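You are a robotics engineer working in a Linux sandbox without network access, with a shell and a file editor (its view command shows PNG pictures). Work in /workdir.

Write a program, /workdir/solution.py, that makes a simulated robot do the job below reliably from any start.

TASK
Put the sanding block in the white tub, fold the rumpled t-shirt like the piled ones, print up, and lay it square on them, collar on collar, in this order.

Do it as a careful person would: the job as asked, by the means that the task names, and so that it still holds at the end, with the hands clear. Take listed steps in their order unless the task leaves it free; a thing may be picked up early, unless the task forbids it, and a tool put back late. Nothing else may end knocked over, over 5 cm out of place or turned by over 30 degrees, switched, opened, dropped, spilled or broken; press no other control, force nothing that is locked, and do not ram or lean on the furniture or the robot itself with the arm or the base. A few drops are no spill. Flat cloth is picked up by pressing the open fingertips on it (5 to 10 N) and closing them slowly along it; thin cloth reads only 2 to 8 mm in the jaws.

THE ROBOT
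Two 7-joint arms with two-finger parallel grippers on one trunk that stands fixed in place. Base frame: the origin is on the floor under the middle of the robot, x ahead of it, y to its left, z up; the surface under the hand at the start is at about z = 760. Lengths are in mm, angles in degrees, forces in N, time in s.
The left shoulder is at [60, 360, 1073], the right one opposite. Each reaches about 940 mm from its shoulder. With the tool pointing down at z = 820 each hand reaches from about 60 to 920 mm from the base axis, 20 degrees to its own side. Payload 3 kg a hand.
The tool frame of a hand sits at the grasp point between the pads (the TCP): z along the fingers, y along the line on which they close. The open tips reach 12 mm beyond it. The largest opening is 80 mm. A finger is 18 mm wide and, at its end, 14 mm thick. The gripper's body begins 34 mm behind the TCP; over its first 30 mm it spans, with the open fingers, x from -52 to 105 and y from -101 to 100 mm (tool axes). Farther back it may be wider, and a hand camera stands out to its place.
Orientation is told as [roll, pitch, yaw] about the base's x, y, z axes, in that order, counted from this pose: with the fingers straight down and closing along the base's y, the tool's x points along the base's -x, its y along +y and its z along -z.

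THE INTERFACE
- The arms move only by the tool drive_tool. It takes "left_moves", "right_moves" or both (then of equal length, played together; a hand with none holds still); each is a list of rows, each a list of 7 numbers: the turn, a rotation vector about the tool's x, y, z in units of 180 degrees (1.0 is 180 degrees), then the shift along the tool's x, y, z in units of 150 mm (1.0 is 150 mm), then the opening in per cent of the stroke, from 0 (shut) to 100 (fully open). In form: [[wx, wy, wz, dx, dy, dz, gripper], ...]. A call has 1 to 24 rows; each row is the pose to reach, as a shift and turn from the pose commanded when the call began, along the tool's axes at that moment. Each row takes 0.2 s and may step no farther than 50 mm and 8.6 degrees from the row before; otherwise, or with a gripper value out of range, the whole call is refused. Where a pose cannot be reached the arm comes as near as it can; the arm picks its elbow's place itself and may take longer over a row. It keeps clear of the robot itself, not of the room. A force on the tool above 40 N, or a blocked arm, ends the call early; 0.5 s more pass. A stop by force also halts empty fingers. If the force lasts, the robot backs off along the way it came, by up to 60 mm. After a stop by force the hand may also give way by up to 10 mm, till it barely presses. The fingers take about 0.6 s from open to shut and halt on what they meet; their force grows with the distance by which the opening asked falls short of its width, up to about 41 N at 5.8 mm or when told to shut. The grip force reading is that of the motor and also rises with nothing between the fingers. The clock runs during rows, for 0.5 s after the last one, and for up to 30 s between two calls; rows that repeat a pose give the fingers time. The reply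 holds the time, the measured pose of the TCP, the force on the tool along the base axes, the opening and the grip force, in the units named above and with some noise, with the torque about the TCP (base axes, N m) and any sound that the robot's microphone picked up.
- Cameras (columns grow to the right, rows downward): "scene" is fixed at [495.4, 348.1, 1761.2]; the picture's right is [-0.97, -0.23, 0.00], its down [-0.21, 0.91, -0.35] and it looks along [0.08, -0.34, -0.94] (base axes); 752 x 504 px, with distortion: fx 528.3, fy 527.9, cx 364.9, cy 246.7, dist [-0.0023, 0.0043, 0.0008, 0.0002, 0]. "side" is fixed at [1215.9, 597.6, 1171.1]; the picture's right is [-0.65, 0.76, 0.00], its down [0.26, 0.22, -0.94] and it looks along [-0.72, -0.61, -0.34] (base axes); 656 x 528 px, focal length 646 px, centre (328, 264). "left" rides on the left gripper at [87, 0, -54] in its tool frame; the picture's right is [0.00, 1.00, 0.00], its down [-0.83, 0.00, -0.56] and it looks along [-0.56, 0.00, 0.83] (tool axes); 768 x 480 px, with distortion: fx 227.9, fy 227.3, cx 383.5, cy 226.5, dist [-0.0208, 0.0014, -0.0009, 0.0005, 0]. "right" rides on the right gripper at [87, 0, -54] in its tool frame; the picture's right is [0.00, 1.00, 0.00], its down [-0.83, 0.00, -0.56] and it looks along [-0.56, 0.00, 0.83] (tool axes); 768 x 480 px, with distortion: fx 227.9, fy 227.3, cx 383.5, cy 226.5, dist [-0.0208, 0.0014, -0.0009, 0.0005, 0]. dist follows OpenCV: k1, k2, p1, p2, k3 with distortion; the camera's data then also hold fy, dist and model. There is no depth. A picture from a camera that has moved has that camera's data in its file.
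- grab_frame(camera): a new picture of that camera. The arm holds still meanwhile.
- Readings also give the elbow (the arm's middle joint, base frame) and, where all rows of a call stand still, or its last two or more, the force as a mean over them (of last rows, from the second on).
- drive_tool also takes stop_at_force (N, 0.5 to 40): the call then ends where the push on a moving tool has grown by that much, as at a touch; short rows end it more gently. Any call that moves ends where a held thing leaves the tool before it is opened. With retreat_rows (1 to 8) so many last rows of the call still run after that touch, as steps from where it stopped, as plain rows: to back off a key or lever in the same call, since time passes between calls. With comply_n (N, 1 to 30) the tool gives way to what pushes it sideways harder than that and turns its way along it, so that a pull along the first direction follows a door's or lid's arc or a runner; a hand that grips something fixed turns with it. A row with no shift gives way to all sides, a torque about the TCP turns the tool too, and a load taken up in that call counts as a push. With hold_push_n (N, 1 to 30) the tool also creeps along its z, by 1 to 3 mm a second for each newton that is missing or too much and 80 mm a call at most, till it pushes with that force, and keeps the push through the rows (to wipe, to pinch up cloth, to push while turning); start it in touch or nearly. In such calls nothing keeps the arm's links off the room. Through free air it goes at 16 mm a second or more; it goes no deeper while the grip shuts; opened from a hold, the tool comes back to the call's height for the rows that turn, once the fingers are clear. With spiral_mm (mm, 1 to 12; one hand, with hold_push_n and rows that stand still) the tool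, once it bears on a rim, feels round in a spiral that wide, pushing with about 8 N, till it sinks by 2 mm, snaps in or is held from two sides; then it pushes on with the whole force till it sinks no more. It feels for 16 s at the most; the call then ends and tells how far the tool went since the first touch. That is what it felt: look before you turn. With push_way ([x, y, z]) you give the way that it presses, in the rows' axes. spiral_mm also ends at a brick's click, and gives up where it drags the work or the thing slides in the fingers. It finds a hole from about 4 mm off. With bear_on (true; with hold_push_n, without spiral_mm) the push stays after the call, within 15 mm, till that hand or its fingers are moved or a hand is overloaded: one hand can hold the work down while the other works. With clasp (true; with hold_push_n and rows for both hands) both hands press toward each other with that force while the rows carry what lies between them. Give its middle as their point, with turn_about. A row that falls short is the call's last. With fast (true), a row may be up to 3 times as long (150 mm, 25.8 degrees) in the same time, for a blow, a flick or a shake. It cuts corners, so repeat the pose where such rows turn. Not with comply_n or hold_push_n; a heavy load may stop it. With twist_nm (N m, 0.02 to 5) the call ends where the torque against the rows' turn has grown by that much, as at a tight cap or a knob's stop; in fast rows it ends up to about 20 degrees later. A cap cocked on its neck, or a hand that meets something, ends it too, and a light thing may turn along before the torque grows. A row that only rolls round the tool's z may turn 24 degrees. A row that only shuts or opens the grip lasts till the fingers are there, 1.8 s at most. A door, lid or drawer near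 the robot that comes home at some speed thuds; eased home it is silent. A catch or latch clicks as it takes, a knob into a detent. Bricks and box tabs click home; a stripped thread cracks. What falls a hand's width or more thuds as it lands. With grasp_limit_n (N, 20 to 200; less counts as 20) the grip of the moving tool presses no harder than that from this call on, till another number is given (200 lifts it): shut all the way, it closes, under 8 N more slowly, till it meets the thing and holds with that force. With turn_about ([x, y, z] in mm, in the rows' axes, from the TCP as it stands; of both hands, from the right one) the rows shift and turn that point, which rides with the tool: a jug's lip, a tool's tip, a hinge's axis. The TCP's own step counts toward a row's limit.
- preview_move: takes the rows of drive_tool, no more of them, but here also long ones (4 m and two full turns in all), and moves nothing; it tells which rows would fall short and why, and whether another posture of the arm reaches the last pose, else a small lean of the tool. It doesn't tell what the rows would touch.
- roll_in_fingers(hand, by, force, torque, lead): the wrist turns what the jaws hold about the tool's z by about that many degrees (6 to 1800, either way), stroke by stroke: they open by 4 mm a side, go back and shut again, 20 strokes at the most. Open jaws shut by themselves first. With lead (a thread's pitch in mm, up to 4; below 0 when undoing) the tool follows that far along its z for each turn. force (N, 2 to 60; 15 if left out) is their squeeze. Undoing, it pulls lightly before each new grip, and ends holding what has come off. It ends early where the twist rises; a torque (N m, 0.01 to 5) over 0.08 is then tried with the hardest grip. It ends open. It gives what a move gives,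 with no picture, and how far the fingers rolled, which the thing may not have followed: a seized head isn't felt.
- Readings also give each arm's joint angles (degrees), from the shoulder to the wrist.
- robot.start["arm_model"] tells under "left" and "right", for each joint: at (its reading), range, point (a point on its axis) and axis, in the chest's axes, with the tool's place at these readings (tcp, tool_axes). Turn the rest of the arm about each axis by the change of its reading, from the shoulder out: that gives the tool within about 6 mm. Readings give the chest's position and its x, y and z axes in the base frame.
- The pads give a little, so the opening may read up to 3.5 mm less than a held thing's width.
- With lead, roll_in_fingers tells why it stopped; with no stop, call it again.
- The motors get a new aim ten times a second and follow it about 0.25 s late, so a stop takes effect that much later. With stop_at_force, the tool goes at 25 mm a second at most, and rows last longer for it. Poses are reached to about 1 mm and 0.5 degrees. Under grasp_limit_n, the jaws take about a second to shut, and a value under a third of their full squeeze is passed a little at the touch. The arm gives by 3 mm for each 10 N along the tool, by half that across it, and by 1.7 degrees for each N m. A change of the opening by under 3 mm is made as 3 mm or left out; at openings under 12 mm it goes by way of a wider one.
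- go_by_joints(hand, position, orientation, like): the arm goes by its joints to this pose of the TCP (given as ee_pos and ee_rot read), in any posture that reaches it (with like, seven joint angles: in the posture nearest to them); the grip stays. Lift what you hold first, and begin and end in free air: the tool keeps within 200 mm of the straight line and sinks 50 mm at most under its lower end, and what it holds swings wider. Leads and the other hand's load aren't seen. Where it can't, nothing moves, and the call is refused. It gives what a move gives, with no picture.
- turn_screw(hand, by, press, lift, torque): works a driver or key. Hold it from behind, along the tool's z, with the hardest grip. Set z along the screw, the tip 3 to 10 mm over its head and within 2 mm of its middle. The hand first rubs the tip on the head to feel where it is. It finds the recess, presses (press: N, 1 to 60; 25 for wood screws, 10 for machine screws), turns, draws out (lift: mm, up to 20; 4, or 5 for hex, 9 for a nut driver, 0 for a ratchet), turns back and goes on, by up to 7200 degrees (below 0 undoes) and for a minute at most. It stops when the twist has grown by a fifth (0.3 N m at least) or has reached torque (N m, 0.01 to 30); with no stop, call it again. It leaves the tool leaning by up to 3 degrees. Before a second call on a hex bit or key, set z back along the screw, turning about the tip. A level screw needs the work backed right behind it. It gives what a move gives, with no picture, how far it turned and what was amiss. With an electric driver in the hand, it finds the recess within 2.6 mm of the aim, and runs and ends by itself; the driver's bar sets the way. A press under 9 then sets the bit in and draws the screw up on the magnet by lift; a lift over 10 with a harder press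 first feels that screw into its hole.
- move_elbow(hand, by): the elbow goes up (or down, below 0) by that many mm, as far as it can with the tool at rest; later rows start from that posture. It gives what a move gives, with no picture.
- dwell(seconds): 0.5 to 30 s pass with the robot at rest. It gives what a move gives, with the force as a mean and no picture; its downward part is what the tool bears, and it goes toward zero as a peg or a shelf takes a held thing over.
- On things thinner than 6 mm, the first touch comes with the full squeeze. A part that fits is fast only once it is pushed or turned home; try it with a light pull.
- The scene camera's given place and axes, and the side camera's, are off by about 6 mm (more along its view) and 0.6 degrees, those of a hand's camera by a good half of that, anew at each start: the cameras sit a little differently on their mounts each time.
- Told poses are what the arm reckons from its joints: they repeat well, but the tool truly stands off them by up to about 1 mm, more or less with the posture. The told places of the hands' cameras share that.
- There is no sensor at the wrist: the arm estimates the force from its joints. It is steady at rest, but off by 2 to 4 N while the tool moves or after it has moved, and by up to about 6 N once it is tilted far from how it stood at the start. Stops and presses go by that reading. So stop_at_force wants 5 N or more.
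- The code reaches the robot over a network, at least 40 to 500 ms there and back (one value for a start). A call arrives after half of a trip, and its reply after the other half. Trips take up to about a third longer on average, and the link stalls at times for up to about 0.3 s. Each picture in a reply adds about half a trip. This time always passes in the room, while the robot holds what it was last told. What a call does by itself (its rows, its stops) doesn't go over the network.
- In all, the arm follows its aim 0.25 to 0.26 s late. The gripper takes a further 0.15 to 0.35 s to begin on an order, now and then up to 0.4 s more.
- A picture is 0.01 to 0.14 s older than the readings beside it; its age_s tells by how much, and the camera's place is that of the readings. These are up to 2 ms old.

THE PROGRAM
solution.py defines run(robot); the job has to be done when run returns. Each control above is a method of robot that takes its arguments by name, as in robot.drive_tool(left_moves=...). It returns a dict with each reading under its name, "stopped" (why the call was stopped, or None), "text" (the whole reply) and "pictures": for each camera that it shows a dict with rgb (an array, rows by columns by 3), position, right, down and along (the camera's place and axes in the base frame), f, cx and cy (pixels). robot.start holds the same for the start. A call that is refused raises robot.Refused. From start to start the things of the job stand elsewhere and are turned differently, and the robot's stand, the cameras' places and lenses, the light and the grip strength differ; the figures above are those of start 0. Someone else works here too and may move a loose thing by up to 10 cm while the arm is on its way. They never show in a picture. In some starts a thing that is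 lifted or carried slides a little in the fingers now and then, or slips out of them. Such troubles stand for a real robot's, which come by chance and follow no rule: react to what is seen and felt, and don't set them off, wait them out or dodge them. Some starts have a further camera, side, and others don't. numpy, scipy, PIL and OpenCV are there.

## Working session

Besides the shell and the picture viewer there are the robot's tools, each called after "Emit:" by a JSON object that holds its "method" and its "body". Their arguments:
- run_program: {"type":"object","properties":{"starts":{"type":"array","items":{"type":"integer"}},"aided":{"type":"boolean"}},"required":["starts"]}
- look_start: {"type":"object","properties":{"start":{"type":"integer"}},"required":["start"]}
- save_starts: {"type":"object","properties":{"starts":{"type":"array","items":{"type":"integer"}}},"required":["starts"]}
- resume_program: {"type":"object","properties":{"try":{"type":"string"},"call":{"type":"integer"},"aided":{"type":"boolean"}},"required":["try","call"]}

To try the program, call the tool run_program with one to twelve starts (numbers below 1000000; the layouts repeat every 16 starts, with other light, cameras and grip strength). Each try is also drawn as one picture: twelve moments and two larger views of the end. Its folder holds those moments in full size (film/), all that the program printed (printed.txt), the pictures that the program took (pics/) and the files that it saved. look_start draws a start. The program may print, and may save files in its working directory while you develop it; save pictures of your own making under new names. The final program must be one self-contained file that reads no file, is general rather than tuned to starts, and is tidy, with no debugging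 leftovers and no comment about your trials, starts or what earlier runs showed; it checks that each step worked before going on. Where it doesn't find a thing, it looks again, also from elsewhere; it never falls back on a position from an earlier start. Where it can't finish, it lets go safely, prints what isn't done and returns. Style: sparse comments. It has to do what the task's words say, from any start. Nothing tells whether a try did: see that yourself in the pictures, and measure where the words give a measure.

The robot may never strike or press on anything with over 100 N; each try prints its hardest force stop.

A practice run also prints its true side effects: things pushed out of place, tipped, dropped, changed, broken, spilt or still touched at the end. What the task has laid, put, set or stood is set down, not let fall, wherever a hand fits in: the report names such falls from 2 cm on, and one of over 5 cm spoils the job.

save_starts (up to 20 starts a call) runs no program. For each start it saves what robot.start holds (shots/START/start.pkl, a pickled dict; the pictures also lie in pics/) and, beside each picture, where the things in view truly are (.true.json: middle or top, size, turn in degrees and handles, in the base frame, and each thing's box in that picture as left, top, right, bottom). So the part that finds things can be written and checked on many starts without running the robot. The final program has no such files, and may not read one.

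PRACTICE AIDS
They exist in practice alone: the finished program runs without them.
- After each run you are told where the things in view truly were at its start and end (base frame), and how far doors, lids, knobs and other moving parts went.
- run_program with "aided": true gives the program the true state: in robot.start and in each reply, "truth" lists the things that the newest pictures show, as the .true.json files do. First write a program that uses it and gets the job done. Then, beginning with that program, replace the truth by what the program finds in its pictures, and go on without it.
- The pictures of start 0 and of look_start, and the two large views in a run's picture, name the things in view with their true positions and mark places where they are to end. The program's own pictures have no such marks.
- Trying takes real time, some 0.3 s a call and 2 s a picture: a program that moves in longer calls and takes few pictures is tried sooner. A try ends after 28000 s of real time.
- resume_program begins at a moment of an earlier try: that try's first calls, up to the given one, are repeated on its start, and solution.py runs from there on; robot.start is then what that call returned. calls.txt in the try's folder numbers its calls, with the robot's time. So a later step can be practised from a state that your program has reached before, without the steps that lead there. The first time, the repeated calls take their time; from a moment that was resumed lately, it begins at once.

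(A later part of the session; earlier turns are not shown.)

Emit:
{"method": "run_program", "body": {"starts": [0,2,5,9,13,15], "aided": true}}

```text
start 0: the program ran to its end; ended at 116 s after 56 calls; force stops 0; side effects: sanding block was dropped, not set down; sanding block was let fall 11 cm into its place; picture: runs/019_start0/film.png
truly, at the start (base frame, mm): sanding block middle [602.0, -239.0, 774.0], turned -116.0 degrees; shirt tub top [816.0, 253.0, 764.0], turned -90.0 degrees; yellow t-shirt middle [502.0, 30.0, 792.0], its own corners (two of the hem, then the upper outer ends) [[423.0, 34.0, 761.0], [496.0, 34.0, 761.0], [540.0, -74.0, 761.0], [456.0, 112.0, 761.0]], the middle of its top edge [583.0, -2.0, 765.0], 20% lying open; folded yellow t-shirt middle [519.0, 337.0, 800.0], turned -92.0 degrees; folded yellow t-shirt middle [518.0, 326.0, 779.0], turned -94.0 degrees; shirt pile board middle [518.0, 332.0, 764.0], turned -93.0 degrees; drying box door middle [901.0, -226.0, 887.0], turned to 0.0 degrees (shut 0.0, open 110.0); drying box plug middle [820.0, -598.0, 920.0], turned 180.0 degrees; drying box knob middle [894.0, -404.0, 840.0], turned to -35.0 degrees (shut -35.0, open 35.0); white tub middle [816.0, 253.0, 800.0], turned -90.0 degrees; paint cup middle [820.0, 450.0, 790.0], turned -90.0 degrees; drying box cord middle [871.0, -540.0, 791.0]
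truly, at the end (base frame, mm): sanding block middle [857.0, 218.0, 778.0], turned -180.0 degrees; shirt tub top [816.0, 253.0, 764.0], turned -90.0 degrees; yellow t-shirt middle [544.0, -183.0, 765.0], its own corners (two of the hem, then the upper outer ends) [[771.0, -34.0, 762.0], [767.0, -331.0, 762.0], [452.0, -335.0, 761.0], [452.0, -10.0, 769.0]], the middle of its top edge [348.0, -194.0, 762.0], 91% lying open; folded yellow t-shirt middle [519.0, 337.0, 800.0], turned -92.0 degrees; folded yellow t-shirt middle [518.0, 326.0, 779.0], turned -94.0 degrees; drying box door middle [901.0, -226.0, 887.0], turned to 0.0 degrees (shut 0.0, open 110.0); shirt pile board middle [518.0, 332.0, 764.0], turned -93.0 degrees
truly, parts that move: drying box door turns from 0 (shut) to 110 (open) degrees: 0 at the start, 0 to 0 on the way, 0 at the end; drying box knob turns from -35 (shut) to 35 (open) degrees: -35 at the start, -35 to -35 on the way, -35 at the end; press screw turns from 0 (shut) to 1620 (open) degrees: 0 at the start, 0 to 0 on the way, 0 at the end; press ram slides from 0 (shut) to 36 (open) mm: 0 at the start, 0 to 0 on the way, 0 at the end; kitchen scale tare button slides from 0 (shut) to 2 (open) mm: -0 at the start, -0 to -0 on the way, -0 at the end; press plate slides from 0 (shut) to 14 (open) mm: -0 at the start, -0 to -0 on the way, -0 at the end
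[2] survey (np.float64(350.0), np.float64(-572.0), np.float64(904.0)) (array([813.70526123, 257.92047119]), np.float64(91.06091165542603)) (array([507.59893799, 333.55218506]), np.float64(-3.1965884697146976))
[6] block (array([ 600.20001221, -244.60002136]), np.float64(244.02318707634416), (85.0, 55.0, 29.0)) close (array([ 606.00006104, -240.        ]), np.float64(63.43495178222656), (85.0, 55.0, 29.0))
[11] block gripped r [606, -240, 778, 63, 0, 0] f[-1, -1, 1] w52.4
[20] block down stopped in row 1 (right hand): the force on the tool changed by as much as was asked; the commanded pose now lies on the row's line, as far along as the tool got r [450, -180, 778, -54, 0, 0] f[-1, -1, 1] w52.4
[28] block (array([ 446.06936646, -182.54911804]), np.float64(310.3714846442727), (85.0, 55.0, 29.0)) close (array([ 449.25146484, -177.61561584]), np.float64(306.84207287956684), (85.0, 55.0, 29.0))
[32] block gripped l [449, -177, 779, -53, 0, 0] f[0, -2, 2] w52.4
[38] tub close (array([868.67230225, 221.25233459]), np.float64(180.1075535019239))
[42] block down None l [854, 218, 895, 1, 0, 0] f[-1, -1, 1] w52.4
[51] tips {'left': array([444., 128.]), 'right': array([542., -96.])} {'left': (array([450.9284249 , 112.47592423]), array([-0.40755441,  0.91318093])), 'right': (array([543.01306095, -79.03021192]), array([-0.05959182, -0.99822283]))}
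[63] pinched l [452, 112, 778, -6, 0, 0] f[-1, -2, 7] w6.2 r [544, -78, 777, -3, 0, 0] f[0, 1, 7] w2.2
[72] taut 437 stopped in row 2 (right hand): the force on the tool changed by as much as was asked; the commanded pose now lies on the row's line, as far along as the tool got l [549, 56, 1200, 0, 0, 0] f[0, -5, 2] w6.2 r [550, -380, 1201, 0, 0, 0] f[0, 4, 1] w1.9
[78] laid l [470, 47, 790, 0, 0, 0] f[1, -1, 1] w5.9 r [469, -370, 791, 0, 0, 0] f[0, 1, 0] w1.9
[84] hem (np.float64(-0.06243919105074225), array([ 729.86500705, -276.13499295]), array([710.09336239,  25.90663761]), array([-0.99786436, -0.0653202 ]), (np.float64(9.338699077714574), [4.787089003071628, 6.650857822110538], 302.68806472046515, np.float32(0.058818754)))
[97] pinched l [697, 8, 775, 19, 0, 0] f[-1, -2, 6] w4.7 r [715, -260, 775, 4, 0, 0] f[-1, 1, 7] w3.1
[102] hanging l [468, -47, 1239, 15, 0, 0] f[0, -3, 2] w4.7 r [469, -320, 1239, 0, 0, 0] f[-2, 1, 1] w3.1
[108] laid l [750, -47, 780, 15, -3, -5] f[0, -3, 2] w4.7 r [751, -320, 780, 0, 0, 0] f[-1, 1, 2] w3.1

start 2: the program crashed; ended at 77 s after 38 calls; force stops 0; side effects: shirt is still touched; picture: runs/019_start2/film.png
truly, at the start (base frame, mm): sanding block middle [482.0, -246.0, 774.0], turned -100.0 degrees; shirt tub top [663.0, 292.0, 764.0], turned -92.0 degrees; yellow t-shirt middle [377.0, 70.0, 792.0], its own corners (two of the hem, then the upper outer ends) [[298.0, 68.0, 761.0], [371.0, 74.0, 761.0], [423.0, -30.0, 761.0], [325.0, 149.0, 761.0]], the middle of its top edge [460.0, 45.0, 765.0], 21% lying open; folded yellow t-shirt middle [369.0, 390.0, 800.0], turned -89.0 degrees; white tub middle [663.0, 292.0, 800.0], turned -92.0 degrees; folded yellow t-shirt middle [369.0, 382.0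, 779.0], turned -92.0 degrees; drying box door middle [751.0, -176.0, 887.0], turned to 0.0 degrees (shut 0.0, open 110.0); shirt pile board middle [368.0, 385.0, 764.0], turned -91.0 degrees; paint cup middle [670.0, 500.0, 790.0], turned -90.0 degrees; drying box knob middle [744.0, -354.0, 840.0], turned to -35.0 degrees (shut -35.0, open 35.0); bead jar lid middle [820.0, 510.0, 847.0], turned -90.0 degrees
truly, at the end (base frame, mm): sanding block middle [674.0, 295.0, 778.0], turned -1.0 degrees; yellow t-shirt middle [400.0, -75.0, 772.0], its own corners (two of the hem, then the upper outer ends) [[565.0, 86.0, 809.0], [566.0, -220.0, 795.0], [327.0, -298.0, 767.0], [342.0, 110.0, 780.0]], the middle of its top edge [429.0, -89.0, 766.0], 57% lying open; drying box door middle [751.0, -176.0, 887.0], turned to 0.0 degrees (shut 0.0, open 110.0); drying box knob middle [744.0, -354.0, 840.0], turned to -35.0 degrees (shut -35.0, open 35.0); white tub middle [663.0, 292.0, 800.0], turned -92.0 degrees; drying box cord middle [721.0, -490.0, 791.0]; drying box plug middle [670.0, -548.0, 920.0], turned 180.0 degrees; folded yellow t-shirt middle [369.0, 382.0, 779.0], turned -92.0 degrees; folded yellow t-shirt middle [369.0, 390.0, 800.0], turned -89.0 degrees; shirt pile board middle [368.0, 385.0, 764.0], turned -91.0 degrees; press plate middle [970.0, 200.0, 829.0], slid to -0.0 (shut 0.0, open 14.0); press ram middle [970.0, 200.0, 861.0], slid to 0.0 (shut 0.0, open 36.0)
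truly, parts that move: drying box door turns from 0 (shut) to 110 (open) degrees: 0 at the start, 0 to 0 on the way, 0 at the end; drying box knob turns from -35 (shut) to 35 (open) degrees: -35 at the start, -35 to -35 on the way, -35 at the end; press screw turns from 0 (shut) to 1620 (open) degrees: 0 at the start, 0 to 0 on the way, 0 at the end; press ram slides from 0 (shut) to 36 (open) mm: 0 at the start, 0 to 0 on the way, 0 at the end; press plate slides from 0 (shut) to 14 (open) mm: -0 at the start, -0 to -0 on the way, -0 at the end; kitchen scale tare button slides from 0 (shut) to 2 (open) mm: -0 at the start, -0 to -0 on the way, -0 at the end
.0)) (array([657.465271  , 295.31005859]), np.float64(89.09062194824219)) (array([366., 383.]), np.float64(0.0))
[7] block (array([ 478.75680542, -245.45948792]), np.float64(82.8906151266659), (85.0, 55.0, 29.0)) close (array([ 481.27029419, -240.37837219]), np.float64(259.94943865607763), (85.0, 55.0, 29.0))
[10] block gripped l [481, -240, 779, -100, 0, 0] f[0, 1, 0] w52.4
[16] tub close (array([645., 295.]), np.float64(90.66666666666666))
[21] block down stopped in row 1 (left hand): the force on the tool changed by as much as was asked; the commanded pose now lies on the row's line, as far along as the tool got l [670, 295, 782, -1, 0, 0] f[0, 1, -1] w52.4
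[28] tips {'left': array([310., 166.]), 'right': array([430., -44.])} {'left': (array([318.47920423, 151.26558126]), array([-0.49877672,  0.86673051])), 'right': (array([427.74013367, -27.15087527]), array([ 0.13293331, -0.99112498]))}
[40] pinched l [320, 151, 778, 0, 0, 0] f[1, 1, 7] w4.4 r [429, -27, 777, 8, 0, 0] f[-1, 1, 7] w3.5
[48] taut 427 stopped in row 2 (right hand): the force on the tool changed by as much as was asked; the commanded pose now lies on the row's line, as far along as the tool got l [393, 108, 1200, 0, 0, 0] f[-2, -4, -2] w4.3 r [394, -320, 1200, 0, 0, 0] f[0, 6, 1] w3.5
[57] laid l [315, 98, 790, 0, 0, 0] f[1, -1, 0] w4.3 r [314, -310, 790, 0, 0, 0] f[0, 2, 2] w3.4
[67] hem (np.float64(0.0754400018841217), array([ 562.95331881, -233.04668119]), array([565.93398282,  78.06601718]), array([-0.99995411,  0.00958022]), (np.float64(9.54102051143001), [0.17553126686908627, 5.303823664786989], 311.1269764041911, np.float32(0.05541987)))
[76] pinched l [553, 62, 775, 60, 0, 0] f[1, -1, 7] w3.6 r [549, -217, 775, 0, 0, 0] f[0, 2, 6] w2.6
Traceback (most recent call last):
  File "solution.py", line 821, in run
    job.hang_by_hem({"left": a, "right": b}, hem[3])
    ~~~~~~~~~~~~~~~^^^^^^^^^^^^^^^^^^^^^^^^^^^^^^^^^
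  File "solution.py", line 802, in hang_by_hem
    self.pair(np.array([room.near + 120, y]), TABLE + 480, 272, 0, turns), step=35)
    ~~~~~~~~~^^^^^^^^^^^^^^^^^^^^^^^^^^^^^^^^^^^^^^^^^^^^^^^^^^^^^^^^^^^^
  File "solution.py", line 752, in pair
    raise Trouble("the hands cannot reach there together")
<run_path>.Trouble: the hands cannot reach there together

start 5: the program crashed; ended at 94 s after 49 calls; force stops 0; side effects: shirt is still touched; picture: runs/019_start5/film.png
truly, at the start (base frame, mm): sanding block middle [478.0, -350.0, 774.0], turned -111.0 degrees; shirt tub top [650.0, 198.0, 764.0], turned -88.0 degrees; yellow t-shirt middle [345.0, -44.0, 792.0], its own corners (two of the hem, then the upper outer ends) [[274.0, -79.0, 761.0], [337.0, -43.0, 761.0], [429.0, -116.0, 761.0], [265.0, 5.0, 761.0]], the middle of its top edge [431.0, -32.0, 765.0], 20% lying open; drying box door middle [751.0, -276.0, 887.0], turned to 0.0 degrees (shut 0.0, open 110.0); drying box knob middle [744.0, -454.0, 840.0], turned to -35.0 degrees (shut -35.0, open 35.0); white tub middle [650.0, 198.0, 800.0], turned -88.0 degrees; press screw middle [970.0, 119.0, 963.0], turned to 0.0 degrees (shut 0.0, open 1620.0); drying box plug middle [670.0, -648.0, 920.0], turned 180.0 degrees; press ram middle [970.0, 100.0, 861.0], slid to 0.0 (shut 0.0, open 36.0); drying box cord middle [721.0, -590.0, 791.0]; press plate middle [970.0, 100.0, 829.0], slid to -0.0 (shut 0.0, open 14.0); bead jar lid middle [820.0, 410.0, 847.0], turned -90.0 degrees; paint cup middle [670.0, 400.0, 790.0], turned -90.0 degrees; folded yellow t-shirt middle [369.0, 226.0, 800.0], turned -87.0 degrees
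truly, at the end (base frame, mm): sanding block middle [657.0, 202.0, 778.0], turned -178.0 degrees; shirt tub top [650.0, 198.0, 764.0], turned -88.0 degrees; yellow t-shirt middle [407.0, -188.0, 773.0], its own corners (two of the hem, then the upper outer ends) [[577.0, -28.0, 806.0], [575.0, -334.0, 791.0], [327.0, -410.0, 761.0], [352.0, 0.0, 767.0]], the middle of its top edge [433.0, -203.0, 766.0], 59% lying open; drying box door middle [751.0, -276.0, 887.0], turned to 0.0 degrees (shut 0.0, open 110.0); drying box knob middle [744.0, -454.0, 840.0], turned to -35.0 degrees (shut -35.0, open 35.0); white tub middle [650.0, 198.0, 800.0], turned -88.0 degrees; drying box cord middle [721.0, -590.0, 791.0]; folded yellow t-shirt middle [370.0, 219.0, 779.0], turned -90.0 degrees; folded yellow t-shirt middle [369.0, 226.0, 800.0], turned -87.0 degrees; shirt pile board middle [368.0, 221.0, 764.0], turned -88.0 degrees; drying box plug middle [670.0, -648.0, 920.0], turned 180.0 degrees; press plate middle [970.0, 100.0, 829.0], slid to -0.0 (shut 0.0, open 14.0)
truly, parts that move: drying box door turns from 0 (shut) to 110 (open) degrees: 0 at the start, 0 to 0 on the way, 0 at the end; drying box knob turns from -35 (shut) to 35 (open) degrees: -35 at the start, -35 to -35 on the way, -35 at the end; press screw turns from 0 (shut) to 1620 (open) degrees: 0 at the start, 0 to 0 on the way, 0 at the end; press ram slides from 0 (shut) to 36 (open) mm: 0 at the start, 0 to 0 on the way, 0 at the end; press plate slides from 0 (shut) to 14 (open) mm: -0 at the start, -0 to -0 on the way, -0 at the end; kitchen scale tare button slides from 0 (shut) to 2 (open) mm: -0 at the start, -0 to -0 on the way, -0 at the end
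ose (array([ 320.48968506, -231.6758728 ]), np.float64(129.28059993070715), (85.0, 55.0, 29.0))
[28] block (array([ 320.48968506, -231.6758728 ]), np.float64(129.28059993070715), (85.0, 55.0, 29.0)) close (array([ 323.503479  , -231.44137573]), np.float64(311.04530581306005), (85.0, 55.0, 29.0))
[32] block gripped l [324, -231, 779, -49, 0, 0] f[2, 0, 2] w52.5
[38] tub close (array([624.00213623, 200.93554688]), np.float64(91.5142770210902))
[42] block down stopped in row 1 (left hand): the force on the tool changed by as much as was asked; the commanded pose now lies on the row's line, as far along as the tool got l [648, 201, 783, 2, 0, 0] f[1, 0, 1] w52.5
[51] tips {'left': array([246.,  10.]), 'right': array([ 442., -128.])} {'left': (array([260.02023556,   0.38579203]), array([-0.82471974,  0.56554165])), 'right': (array([ 432.77289774, -113.72202452]), array([ 0.54277072, -0.83988091]))}
[61] pinched l [260, 0, 778, -5, 0, 0] f[0, -2, 6] w4.1 r [432, -113, 777, 33, 0, 0] f[2, 1, 7] w2.6
[69] taut 420 stopped in row 2 (right hand): the force on the tool changed by as much as was asked; the commanded pose now lies on the row's line, as far along as the tool got l [400, 4, 1201, 0, 0, 0] f[1, -4, 1] w4.1 r [400, -416, 1200, 0, 0, 0] f[1, 4, 1] w2.6
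[78] laid l [322, -6, 791, 0, 0, 0] f[2, 0, 2] w4.1 r [322, -406, 790, 0, 0, 0] f[1, 2, 2] w2.6
[84] hem (np.float64(-0.30179458643252144), array([ 576.44722215, -341.55277785]), array([575.75378798, -37.75378798]), array([-0.9999974 , -0.00228254]), (np.float64(8.00747301512387), [0.18110360372506307, 7.085563803208515], 303.79978126876114, np.float32(0.0599777)))
[93] pinched l [563, -53, 776, 60, 0, 0] f[0, 1, 7] w3.3 r [563, -326, 775, 1, 0, 0] f[1, 2, 7] w3.3
Traceback (most recent call last):
  File "solution.py", line 821, in run
    job.hang_by_hem({"left": a, "right": b}, hem[3])
    ~~~~~~~~~~~~~~~^^^^^^^^^^^^^^^^^^^^^^^^^^^^^^^^^
  File "solution.py", line 802, in hang_by_hem
    self.pair(np.array([room.near + 120, y]), TABLE + 480, 272, 0, turns), step=35)
    ~~~~~~~~~^^^^^^^^^^^^^^^^^^^^^^^^^^^^^^^^^^^^^^^^^^^^^^^^^^^^^^^^^^^^
  File "solution.py", line 752, in pair
    raise Trouble("the hands cannot reach there together")
<run_path>.Trouble: the hands cannot reach there together

start 9: the program ran to its end; ended at 126 s after 55 calls; force stops 0; side effects: none; picture: runs/019_start9/film.png
truly, at the start (base frame, mm): sanding block middle [620.0, -261.0, 774.0], turned -91.0 degrees; shirt tub top [758.0, 199.0, 764.0], turned -89.0 degrees; yellow t-shirt middle [433.0, -14.0, 792.0], its own corners (two of the hem, then the upper outer ends) [[354.0, -15.0, 761.0], [427.0, -10.0, 761.0], [479.0, -114.0, 761.0], [382.0, 65.0, 761.0]], the middle of its top edge [516.0, -40.0, 765.0], 20% lying open; folded yellow t-shirt middle [474.0, 224.0, 800.0], turned -88.0 degrees; white tub middle [758.0, 199.0, 800.0], turned -89.0 degrees; folded yellow t-shirt middle [473.0, 216.0, 779.0], turned -90.0 degrees; shirt pile board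 middle [472.0, 219.0, 764.0], turned -89.0 degrees; paint cup middle [770.0, 400.0, 790.0], turned -90.0 degrees; bead jar lid middle [920.0, 410.0, 847.0], turned -90.0 degrees; glue bowl middle [770.0, 515.0, 780.0], turned -90.0 degrees; bead jar middle [920.0, 410.0, 805.0], turned -90.0 degrees; drying box door middle [851.0, -276.0, 887.0], turned to 0.0 degrees (shut 0.0, open 110.0)
truly, at the end (base frame, mm): sanding block middle [762.0, 150.0, 778.0], turned 2.0 degrees; shirt tub top [758.0, 196.0, 764.0], turned -89.0 degrees; yellow t-shirt middle [507.0, -221.0, 765.0], its own corners (two of the hem, then the upper outer ends) [[727.0, -77.0, 762.0], [728.0, -378.0, 762.0], [414.0, -395.0, 761.0], [416.0, -2.0, 770.0]], the middle of its top edge [316.0, -221.0, 762.0], 90% lying open; folded yellow t-shirt middle [474.0, 224.0, 800.0], turned -88.0 degrees; drying box door middle [851.0, -276.0, 887.0], turned to 0.0 degrees (shut 0.0, open 110.0); folded yellow t-shirt middle [473.0, 216.0, 779.0], turned -90.0 degrees; shirt pile board middle [472.0, 219.0, 764.0], turned -89.0 degrees
truly, parts that move: drying box door turns from 0 (shut) to 110 (open) degrees: 0 at the start, 0 to 0 on the way, 0 at the end; drying box knob turns from -35 (shut) to 35 (open) degrees: -35 at the start, -35 to -35 on the way, -35 at the end; press screw turns from 0 (shut) to 1620 (open) degrees: 0 at the start, 0 to 0 on the way, 0 at the end; kitchen scale tare button slides from 0 (shut) to 2 (open) mm: -0 at the start, -0 to -0 on the way, -0 at the end; press ram slides from 0 (shut) to 36 (open) mm: 0 at the start, 0 to 0 on the way, 0 at the end; press plate slides from 0 (shut) to 14 (open) mm: -0 at the start, -0 to -0 on the way, -0 at the end;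 drying box fan turns from 0 (shut) to 360 (open) degrees: 0 at the start, 0 to 0 on the way, 0 at the end
at64(-616.0), np.float64(854.0)) (array([749.70050049, 203.46269226]), np.float64(90.76389843225479)) (array([464.42926025, 224.91186523]), np.float64(1.4610386127378945))
[8] block (array([ 619., -264.]), np.float64(269.41176470588226), (85.0, 55.0, 29.0)) close (array([ 616., -255.]), np.float64(271.76470588235287), (85.0, 55.0, 29.0))
[13] block gripped r [616, -255, 779, -88, 0, 0] f[0, -1, 0] w52.4
[20] block down stopped in row 1 (right hand): the force on the tool changed by as much as was asked; the commanded pose now lies on the row's line, as far along as the tool got r [410, -221, 779, -59, 0, 0] f[1, 1, 0] w52.4
[28] block (array([ 411.30773926, -226.53849792]), np.float64(117.39194140714758), (85.0, 55.0, 29.0)) close (array([ 412.165802  , -218.56997681]), np.float64(117.90349421781653), (85.0, 55.0, 29.0))
[33] block gripped l [412, -218, 778, -62, 0, 0] f[-1, -2, 0] w52.4
[39] tub close (array([752.44702148, 173.7286377 ]), np.float64(182.27252425750098))
[44] block down stopped in row 1 (left hand): the force on the tool changed by as much as was asked; the commanded pose now lies on the row's line, as far along as the tool got l [754, 149, 798, 1, 0, 0] f[2, -2, 0] w52.4
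[53] tips {'left': array([374.,  78.]), 'right': array([ 484., -134.])} {'left': (array([381.65107142,  62.81905451]), array([-0.45006302,  0.89299679])), 'right': (array([ 483.71211484, -117.00243776]), array([ 0.01693442, -0.9998566 ]))}
[67] pinched l [382, 64, 777, -78, 11, 2] f[0, -2, 6] w5.3 r [484, -115, 777, 1, 0, 0] f[0, 2, 7] w2.5
[77] taut 499 stopped in row 3 (right hand): the force on the tool changed by as much as was asked; the commanded pose now lies on the row's line, as far along as the tool got l [510, 44, 1200, -1, -1, 0] f[0, -8, -1] w4.7 r [510, -455, 1201, 0, 0, 0] f[0, 6, -2] w2.5
[83] laid l [430, 33, 790, 0, 0, 0] f[1, -5, 0] w4.3 r [429, -446, 790, 0, 0, 0] f[0, 3, -1] w2.5
[90] hem (np.float64(-0.2095166154419622), array([ 686.        , -375.70562748]), array([661.97204204, -73.97204204]), array([-0.99684429, -0.07938173]), (np.float64(7.763455022852207), [1.33757576675751, 4.533177958867981], 302.68878298658046, np.float32(0.05165495)))
[105] pinched l [650, -92, 775, 4, -1, 0] f[-1, -4, 7] w3.7 r [673, -360, 774, 5, 0, 0] f[0, 4, 7] w7.8
[111] hanging l [432, -98, 1240, 0, 0, 0] f[1, -1, -1] w3.7 r [430, -365, 1240, 0, 0, 0] f[1, 1, -1] w3.1
[118] laid l [711, -96, 781, 0, -3, -3] f[1, -3, -1] w3.7 r [711, -366, 780, 0, 0, 0] f[0, 2, 0] w3.1

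start 13: the program crashed; ended at 8 s after 9 calls; force stops 0; side effects: none; picture: runs/019_start13/film.png
truly, at the start (base frame, mm): sanding block middle [696.0, -160.0, 774.0], turned 127.0 degrees; shirt tub top [845.0, 305.0, 764.0], turned -90.0 degrees; yellow t-shirt middle [543.0, 49.0, 792.0], its own corners (two of the hem, then the upper outer ends) [[469.0, 21.0, 761.0], [536.0, 50.0, 761.0], [619.0, -31.0, 761.0], [468.0, 107.0, 761.0]], the middle of its top edge [630.0, 52.0, 765.0], 20% lying open; folded yellow t-shirt middle [567.0, 382.0, 800.0], turned -87.0 degrees; folded yellow t-shirt middle [568.0, 375.0, 779.0], turned -89.0 degrees; shirt pile board middle [566.0, 377.0, 764.0], turned -88.0 degrees; drying box door middle [951.0, -176.0, 887.0], turned to 0.0 degrees (shut 0.0, open 110.0); drying box knob middle [944.0, -354.0, 840.0], turned to -35.0 degrees (shut -35.0, open 35.0)
truly, at the end (base frame, mm): sanding block middle [696.0, -160.0, 774.0], turned 127.0 degrees; shirt tub top [845.0, 305.0, 764.0], turned -90.0 degrees; yellow t-shirt middle [543.0, 49.0, 792.0], its own corners (two of the hem, then the upper outer ends) [[469.0, 21.0, 761.0], [536.0, 50.0, 761.0], [619.0, -31.0, 761.0], [468.0, 107.0, 761.0]], the middle of its top edge [630.0, 52.0, 765.0], 20% lying open
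truly, parts that move: drying box door turns from 0 (shut) to 110 (open) degrees: 0 at the start, 0 to 0 on the way, 0 at the end; drying box knob turns from -35 (shut) to 35 (open) degrees: -35 at the start, -35 to -35 on the way, -35 at the end
[2] survey (np.float64(398.0), np.float64(-514.0), np.float64(946.0)) None (array([550., 384.]), np.float64(1.4634146341463747))
[4] survey (np.float64(400.0), np.float64(-512.0), np.float64(944.0)) None (array([551., 382.]), np.float64(0.4878048780487916))
[7] survey (np.float64(396.0), np.float64(-514.0), np.float64(946.0)) None (array([548., 386.]), np.float64(1.4634146341463747))
Traceback (most recent call last):
  File "solution.py", line 811, in run
    views = job.survey()
  File "solution.py", line 603, in survey
    raise Trouble("the table, the tub and the pile were not all found")
<run_path>.Trouble: the table, the tub and the pile were not all found

start 15: the program ran to its end; ended at 91 s after 47 calls; force stops 0; side effects: none; picture: runs/019_start15/film.png
truly, at the start (base frame, mm): sanding block middle [493.0, -201.0, 774.0], turned -29.0 degrees; shirt tub top [646.0, 295.0, 764.0], turned -87.0 degrees; yellow t-shirt middle [332.0, 82.0, 792.0], its own corners (two of the hem, then the upper outer ends) [[258.0, 54.0, 761.0], [325.0, 83.0, 761.0], [409.0, 2.0, 761.0], [257.0, 139.0, 761.0]], the middle of its top edge [419.0, 85.0, 765.0], 21% lying open; drying box door middle [751.0, -176.0, 887.0], turned to 0.0 degrees (shut 0.0, open 110.0); white tub middle [646.0, 295.0, 800.0], turned -87.0 degrees; folded yellow t-shirt middle [364.0, 362.0, 800.0], turned -91.0 degrees; drying box knob middle [744.0, -354.0, 840.0], turned to -35.0 degrees (shut -35.0, open 35.0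); folded yellow t-shirt middle [362.0, 352.0, 779.0], turned -93.0 degrees; shirt pile board middle [362.0, 357.0, 764.0], turned -92.0 degrees; paint cup middle [670.0, 500.0, 790.0], turned -90.0 degrees; drying box plug middle [670.0, -548.0, 920.0], turned 180.0 degrees; bead jar lid middle [820.0, 510.0, 847.0], turned -90.0 degrees; drying box cord middle [721.0, -490.0, 791.0]; glue bowl middle [670.0, 615.0, 780.0], turned -90.0 degrees; bead jar middle [820.0, 510.0, 805.0], turned -90.0 degrees
truly, at the end (base frame, mm): sanding block middle [657.0, 301.0, 778.0], turned 3.0 degrees; shirt tub top [646.0, 295.0, 764.0], turned -87.0 degrees; yellow t-shirt middle [521.0, -140.0, 770.0], its own corners (two of the hem, then the upper outer ends) [[538.0, 90.0, 765.0], [318.0, -96.0, 762.0], [496.0, -241.0, 761.0], [440.0, -50.0, 779.0]], the middle of its top edge [642.0, -182.0, 765.0], 54% lying open; folded yellow t-shirt middle [364.0, 362.0, 800.0], turned -91.0 degrees; folded yellow t-shirt middle [362.0, 352.0, 779.0], turned -93.0 degrees; shirt pile board middle [362.0, 357.0, 764.0], turned -92.0 degrees
truly, parts that move: drying box door turns from 0 (shut) to 110 (open) degrees: 0 at the start, 0 to 0 on the way, 0 at the end; drying box knob turns from -35 (shut) to 35 (open) degrees: -35 at the start, -35 to -35 on the way, -35 at the end; press screw turns from 0 (shut) to 1620 (open) degrees: 0 at the start, 0 to 0 on the way, 0 at the end; kitchen scale tare button slides from 0 (shut) to 2 (open) mm: -0 at the start, -0 to -0 on the way, -0 at the end; press plate slides from 0 (shut) to 14 (open) mm: -0 at the start, -0 to -0 on the way, -0 at the end; press ram slides from 0 (shut) to 36 (open) mm: 0 at the start, 0 to 0 on the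 way, 0 at the end
[2] survey (np.float64(194.0), np.float64(-522.0), np.float64(752.0)) (array([636.67199707, 298.88912964]), np.float64(93.3929776350657)) (array([355., 356.]), np.float64(-0.9756097560975832))
[7] block (array([ 488.17190552, -205.1847229 ]), np.float64(153.74247898774988), (85.0, 55.0, 29.0)) close (array([ 486.13647461, -198.20175171]), np.float64(150.6422462463379), (85.0, 55.0, 29.0))
[11] block gripped l [486, -198, 778, -29, 0, 0] f[0, 0, -2] w52.5
[16] tub close (array([626.78942871, 297.64068604]), np.float64(93.97760812441507))
[20] block down stopped in row 1 (left hand): the force on the tool changed by as much as was asked; the commanded pose now lies on the row's line, as far along as the tool got l [651, 299, 782, 3, 0, 0] f[0, 1, 0] w52.5
[28] tips {'left': array([232., 152.]), 'right': array([412., -12.])} {'left': (array([244.63268057, 140.62391184]), array([-0.74309886,  0.66918166])), 'right': (array([405.36588548,   3.65210927]), array([ 0.39024203, -0.92071231]))}
[37] pinched l [245, 140, 778, 33, 6, -10] f[-1, -1, 7] w2.4 r [405, 4, 775, 23, 0, 0] f[0, -1, 6] w2.4
[47] taut 516 stopped in row 3 (left hand): the force on the tool changed by as much as was asked; the commanded pose now lies on the row's line, as far along as the tool got l [394, 146, 1199, 0, 0, 0] f[-1, -5, -1] w2.1 r [394, -370, 1200, 0, 0, 0] f[0, 5, -1] w2.4
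[55] laid l [314, 136, 790, 0, 0, 0] f[0, -3, -1] w2.1 r [314, -360, 790, 0, 0, 0] f[0, 2, 1] w2.4
[59] hem (np.float64(1.8681253559560655), array([475.82990642,  71.82990642]), array([ 282.9110755, -123.0889245]), array([ 0.71074374, -0.70345102]), (np.float64(1.3862751312137567), [19.914050024276037, 47.39305444073881], 274.2462870688375, np.float32(0.049599618)))
[71] pinched l [475, 50, 774, -75, 0, 0] f[-4, 0, 7] w2.8 r [304, -122, 778, -45, 1, 0] f[2, 0, 7] w3.8
[75] hanging l [315, 26, 1240, -30, 0, 0] f[-1, -1, -1] w2.4 r [313, -242, 1241, 0, 0, 0] f[1, -1, 0] w3.8
[83] laid l [594, 29, 780, -30, 0, 0] f[0, 0, -1] w2.4 r [594, -243, 782, 0, 0, 0] f[-2, 0, 4] w3.8
```

```bash
cd /workdir; ls; ls runs | tail -20; wc -l src/*; cat src/a_base.py
```

```text
__pycache__
dev
pics
runs
shots
solution.py
src
start0
tools
view
015_start4
015_start5
015_start6
015_start7
016_start0
017_start0
018_start24
018_start25
018_start26
018_start27
018_start28
018_start29
018_start30
018_start31
019_start0
019_start13
019_start15
019_start2
019_start5
019_start9
  153 src/a_base.py
  278 src/b_vis.py
  111 src/c_plan.py
  264 src/d_job.py
  806 total
"""Put the sanding block in the tub, then fold the t-shirt and lay it on the pile.

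Lengths are in mm and angles in degrees, in the base frame. The state of a hand is
[x, y, z, yaw, lean about x, lean about y, opening].
"""
import itertools

import cv2
import numpy as np
from scipy.spatial.transform import Rotation

HANDS = ("left", "right")
SIDE = {"left": 1, "right": -1}
SHOULDER = {h: np.array([60.0, 360.0 * SIDE[h], 1073.0]) for h in HANDS}
DOWN = np.diag([-1.0, 1.0, -1.0])

TABLE = 760.0
TIP = TABLE + 12  # height of the TCP when the fingertips touch the table
CRUISE = TABLE + 150

BLOCK = (85.0, 55.0, 29.0)
TUB = (300.0, 230.0, 80.0)
PILE = (205.0, 178.0, 51.0)


class Trouble(Exception):
    """A step did not go as planned; it may be tried again."""


def unit(v):
    return np.asarray(v, float) / max(np.linalg.norm(v), 1e-9)


def way(angle):
    return np.array([np.cos(np.radians(angle)), np.sin(np.radians(angle))])


def angle_of(v):
    return float(np.degrees(np.arctan2(v[1], v[0])))


def across(v):
    return np.array([-v[1], v[0]])


def wrap(angle, period=360.0):
    return (angle + period / 2) % period - period / 2


def gap(a, b):
    return float(np.linalg.norm(np.subtract(a, b)))


def state(xy, z, yaw, opening, lean=(0.0, 0.0)):
    return np.array([xy[0], xy[1], z, yaw, lean[0], lean[1], opening], float)


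def changed(s, xy=None, z=None, opening=None, up=0.0):
    s = s.copy()
    s[:2] = s[:2] if xy is None else xy
    s[2] = (s[2] if z is None else z) + up
    s[6] = s[6] if opening is None else opening
    return s


def leaning(direction, degrees):
    """The lean that swings the fingertips toward a horizontal direction."""
    return -across(unit(direction[:2])) * degrees


def axes(s):
    lean = Rotation.from_rotvec([s[4], s[5], 0.0], degrees=True)
    return (lean * Rotation.from_euler("z", s[3], degrees=True)).as_matrix() @ DOWN


def rectangle(centre, yaw, length, width):
    u = way(yaw)
    signs = ((1, 1), (-1, 1), (-1, -1), (1, -1))
    return np.array([centre + a * length / 2 * u + b * width / 2 * across(u) for a, b in signs])


def cut(start, legs, step):
    """Cuts legs, each {hand: state}, into rows that are short enough."""
    now = {h: start[h] for leg in legs for h in leg}
    rows = []
    for leg in legs:
        goal = {**now, **leg}
        n = 1
        for h in now:
            d = goal[h] - now[h]
            n = max(n, int(np.ceil(max(np.linalg.norm(d[:3]) / step, np.linalg.norm(d[3:6]) / 7.5))))
        for k in range(1, n + 1):
            rows.append({h: changed(now[h] + (goal[h] - now[h]) * k / n, opening=goal[h][6]) for h in now})
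        now = goal
    return rows


class Arms:
    """Drives the hands through lists of states and keeps the latest readings."""

    def __init__(self, robot):
        self.robot = robot
        self.last = robot.start
        self.at = {h: state((0, 0), 0, 0, self.width(h)) for h in HANDS}
        self.tint = {}
        self.take(robot.start)

    def take(self, reply):
        self.last = reply
        for h in HANDS:
            turn = Rotation.from_euler("xyz", reply[h + "_ee_rot"], degrees=True)
            up = turn.apply([0.0, 0.0, 1.0])
            lean = across(unit(up[:2])) * np.degrees(np.arccos(np.clip(up[2], -1, 1)))
            rest = Rotation.from_rotvec([*lean, 0.0], degrees=True).inv() * turn
            old = self.at[h]
            yaw = old[3] + wrap(angle_of(rest.apply([1.0, 0.0, 0.0])) - old[3])
            self.at[h] = np.array([*reply[h + "_ee_pos"], yaw, *lean, old[6]])

    def width(self, h):
        return self.last[h + "_width"]

    def force(self, h):
        return np.array(self.last[h + "_contact_force"])

    def go(self, *legs, step=45.0, **options):
        """Returns why the robot stopped early, or None."""
        rows = cut(self.at, legs, step)
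        for first in range(0, len(rows), 20):
            part = rows[first:first + 20]
            moves = {}
            for h in part[0]:
                p, frame = self.at[h][:3], axes(self.at[h])
                moves[h + "_moves"] = [
                    [*(Rotation.from_matrix(frame.T @ axes(r[h])).as_rotvec() / np.pi).tolist(),
                     *(frame.T @ (r[h][:3] - p) / 150).tolist(), float(np.clip(r[h][6] / 0.8, 0, 100))]
                    for r in part]
            reply = self.robot.drive_tool(**moves, **options)
            self.at.update(part[-1])
            self.take(reply)
            if reply["stopped"]:
                return reply["stopped"]
        return None

    def move(self, *legs, **options):
        stopped = self.go(*legs, **options)
        if stopped:
            raise Trouble(f"a move was stopped: {stopped}")

    def look(self, h):
        picture = self.robot.grab_frame(camera=h)["pictures"][h]
        view = View(picture, self.at[h], self.width(h), self.tint.get(h))
        self.tint[h] = view.tint
        return view
```

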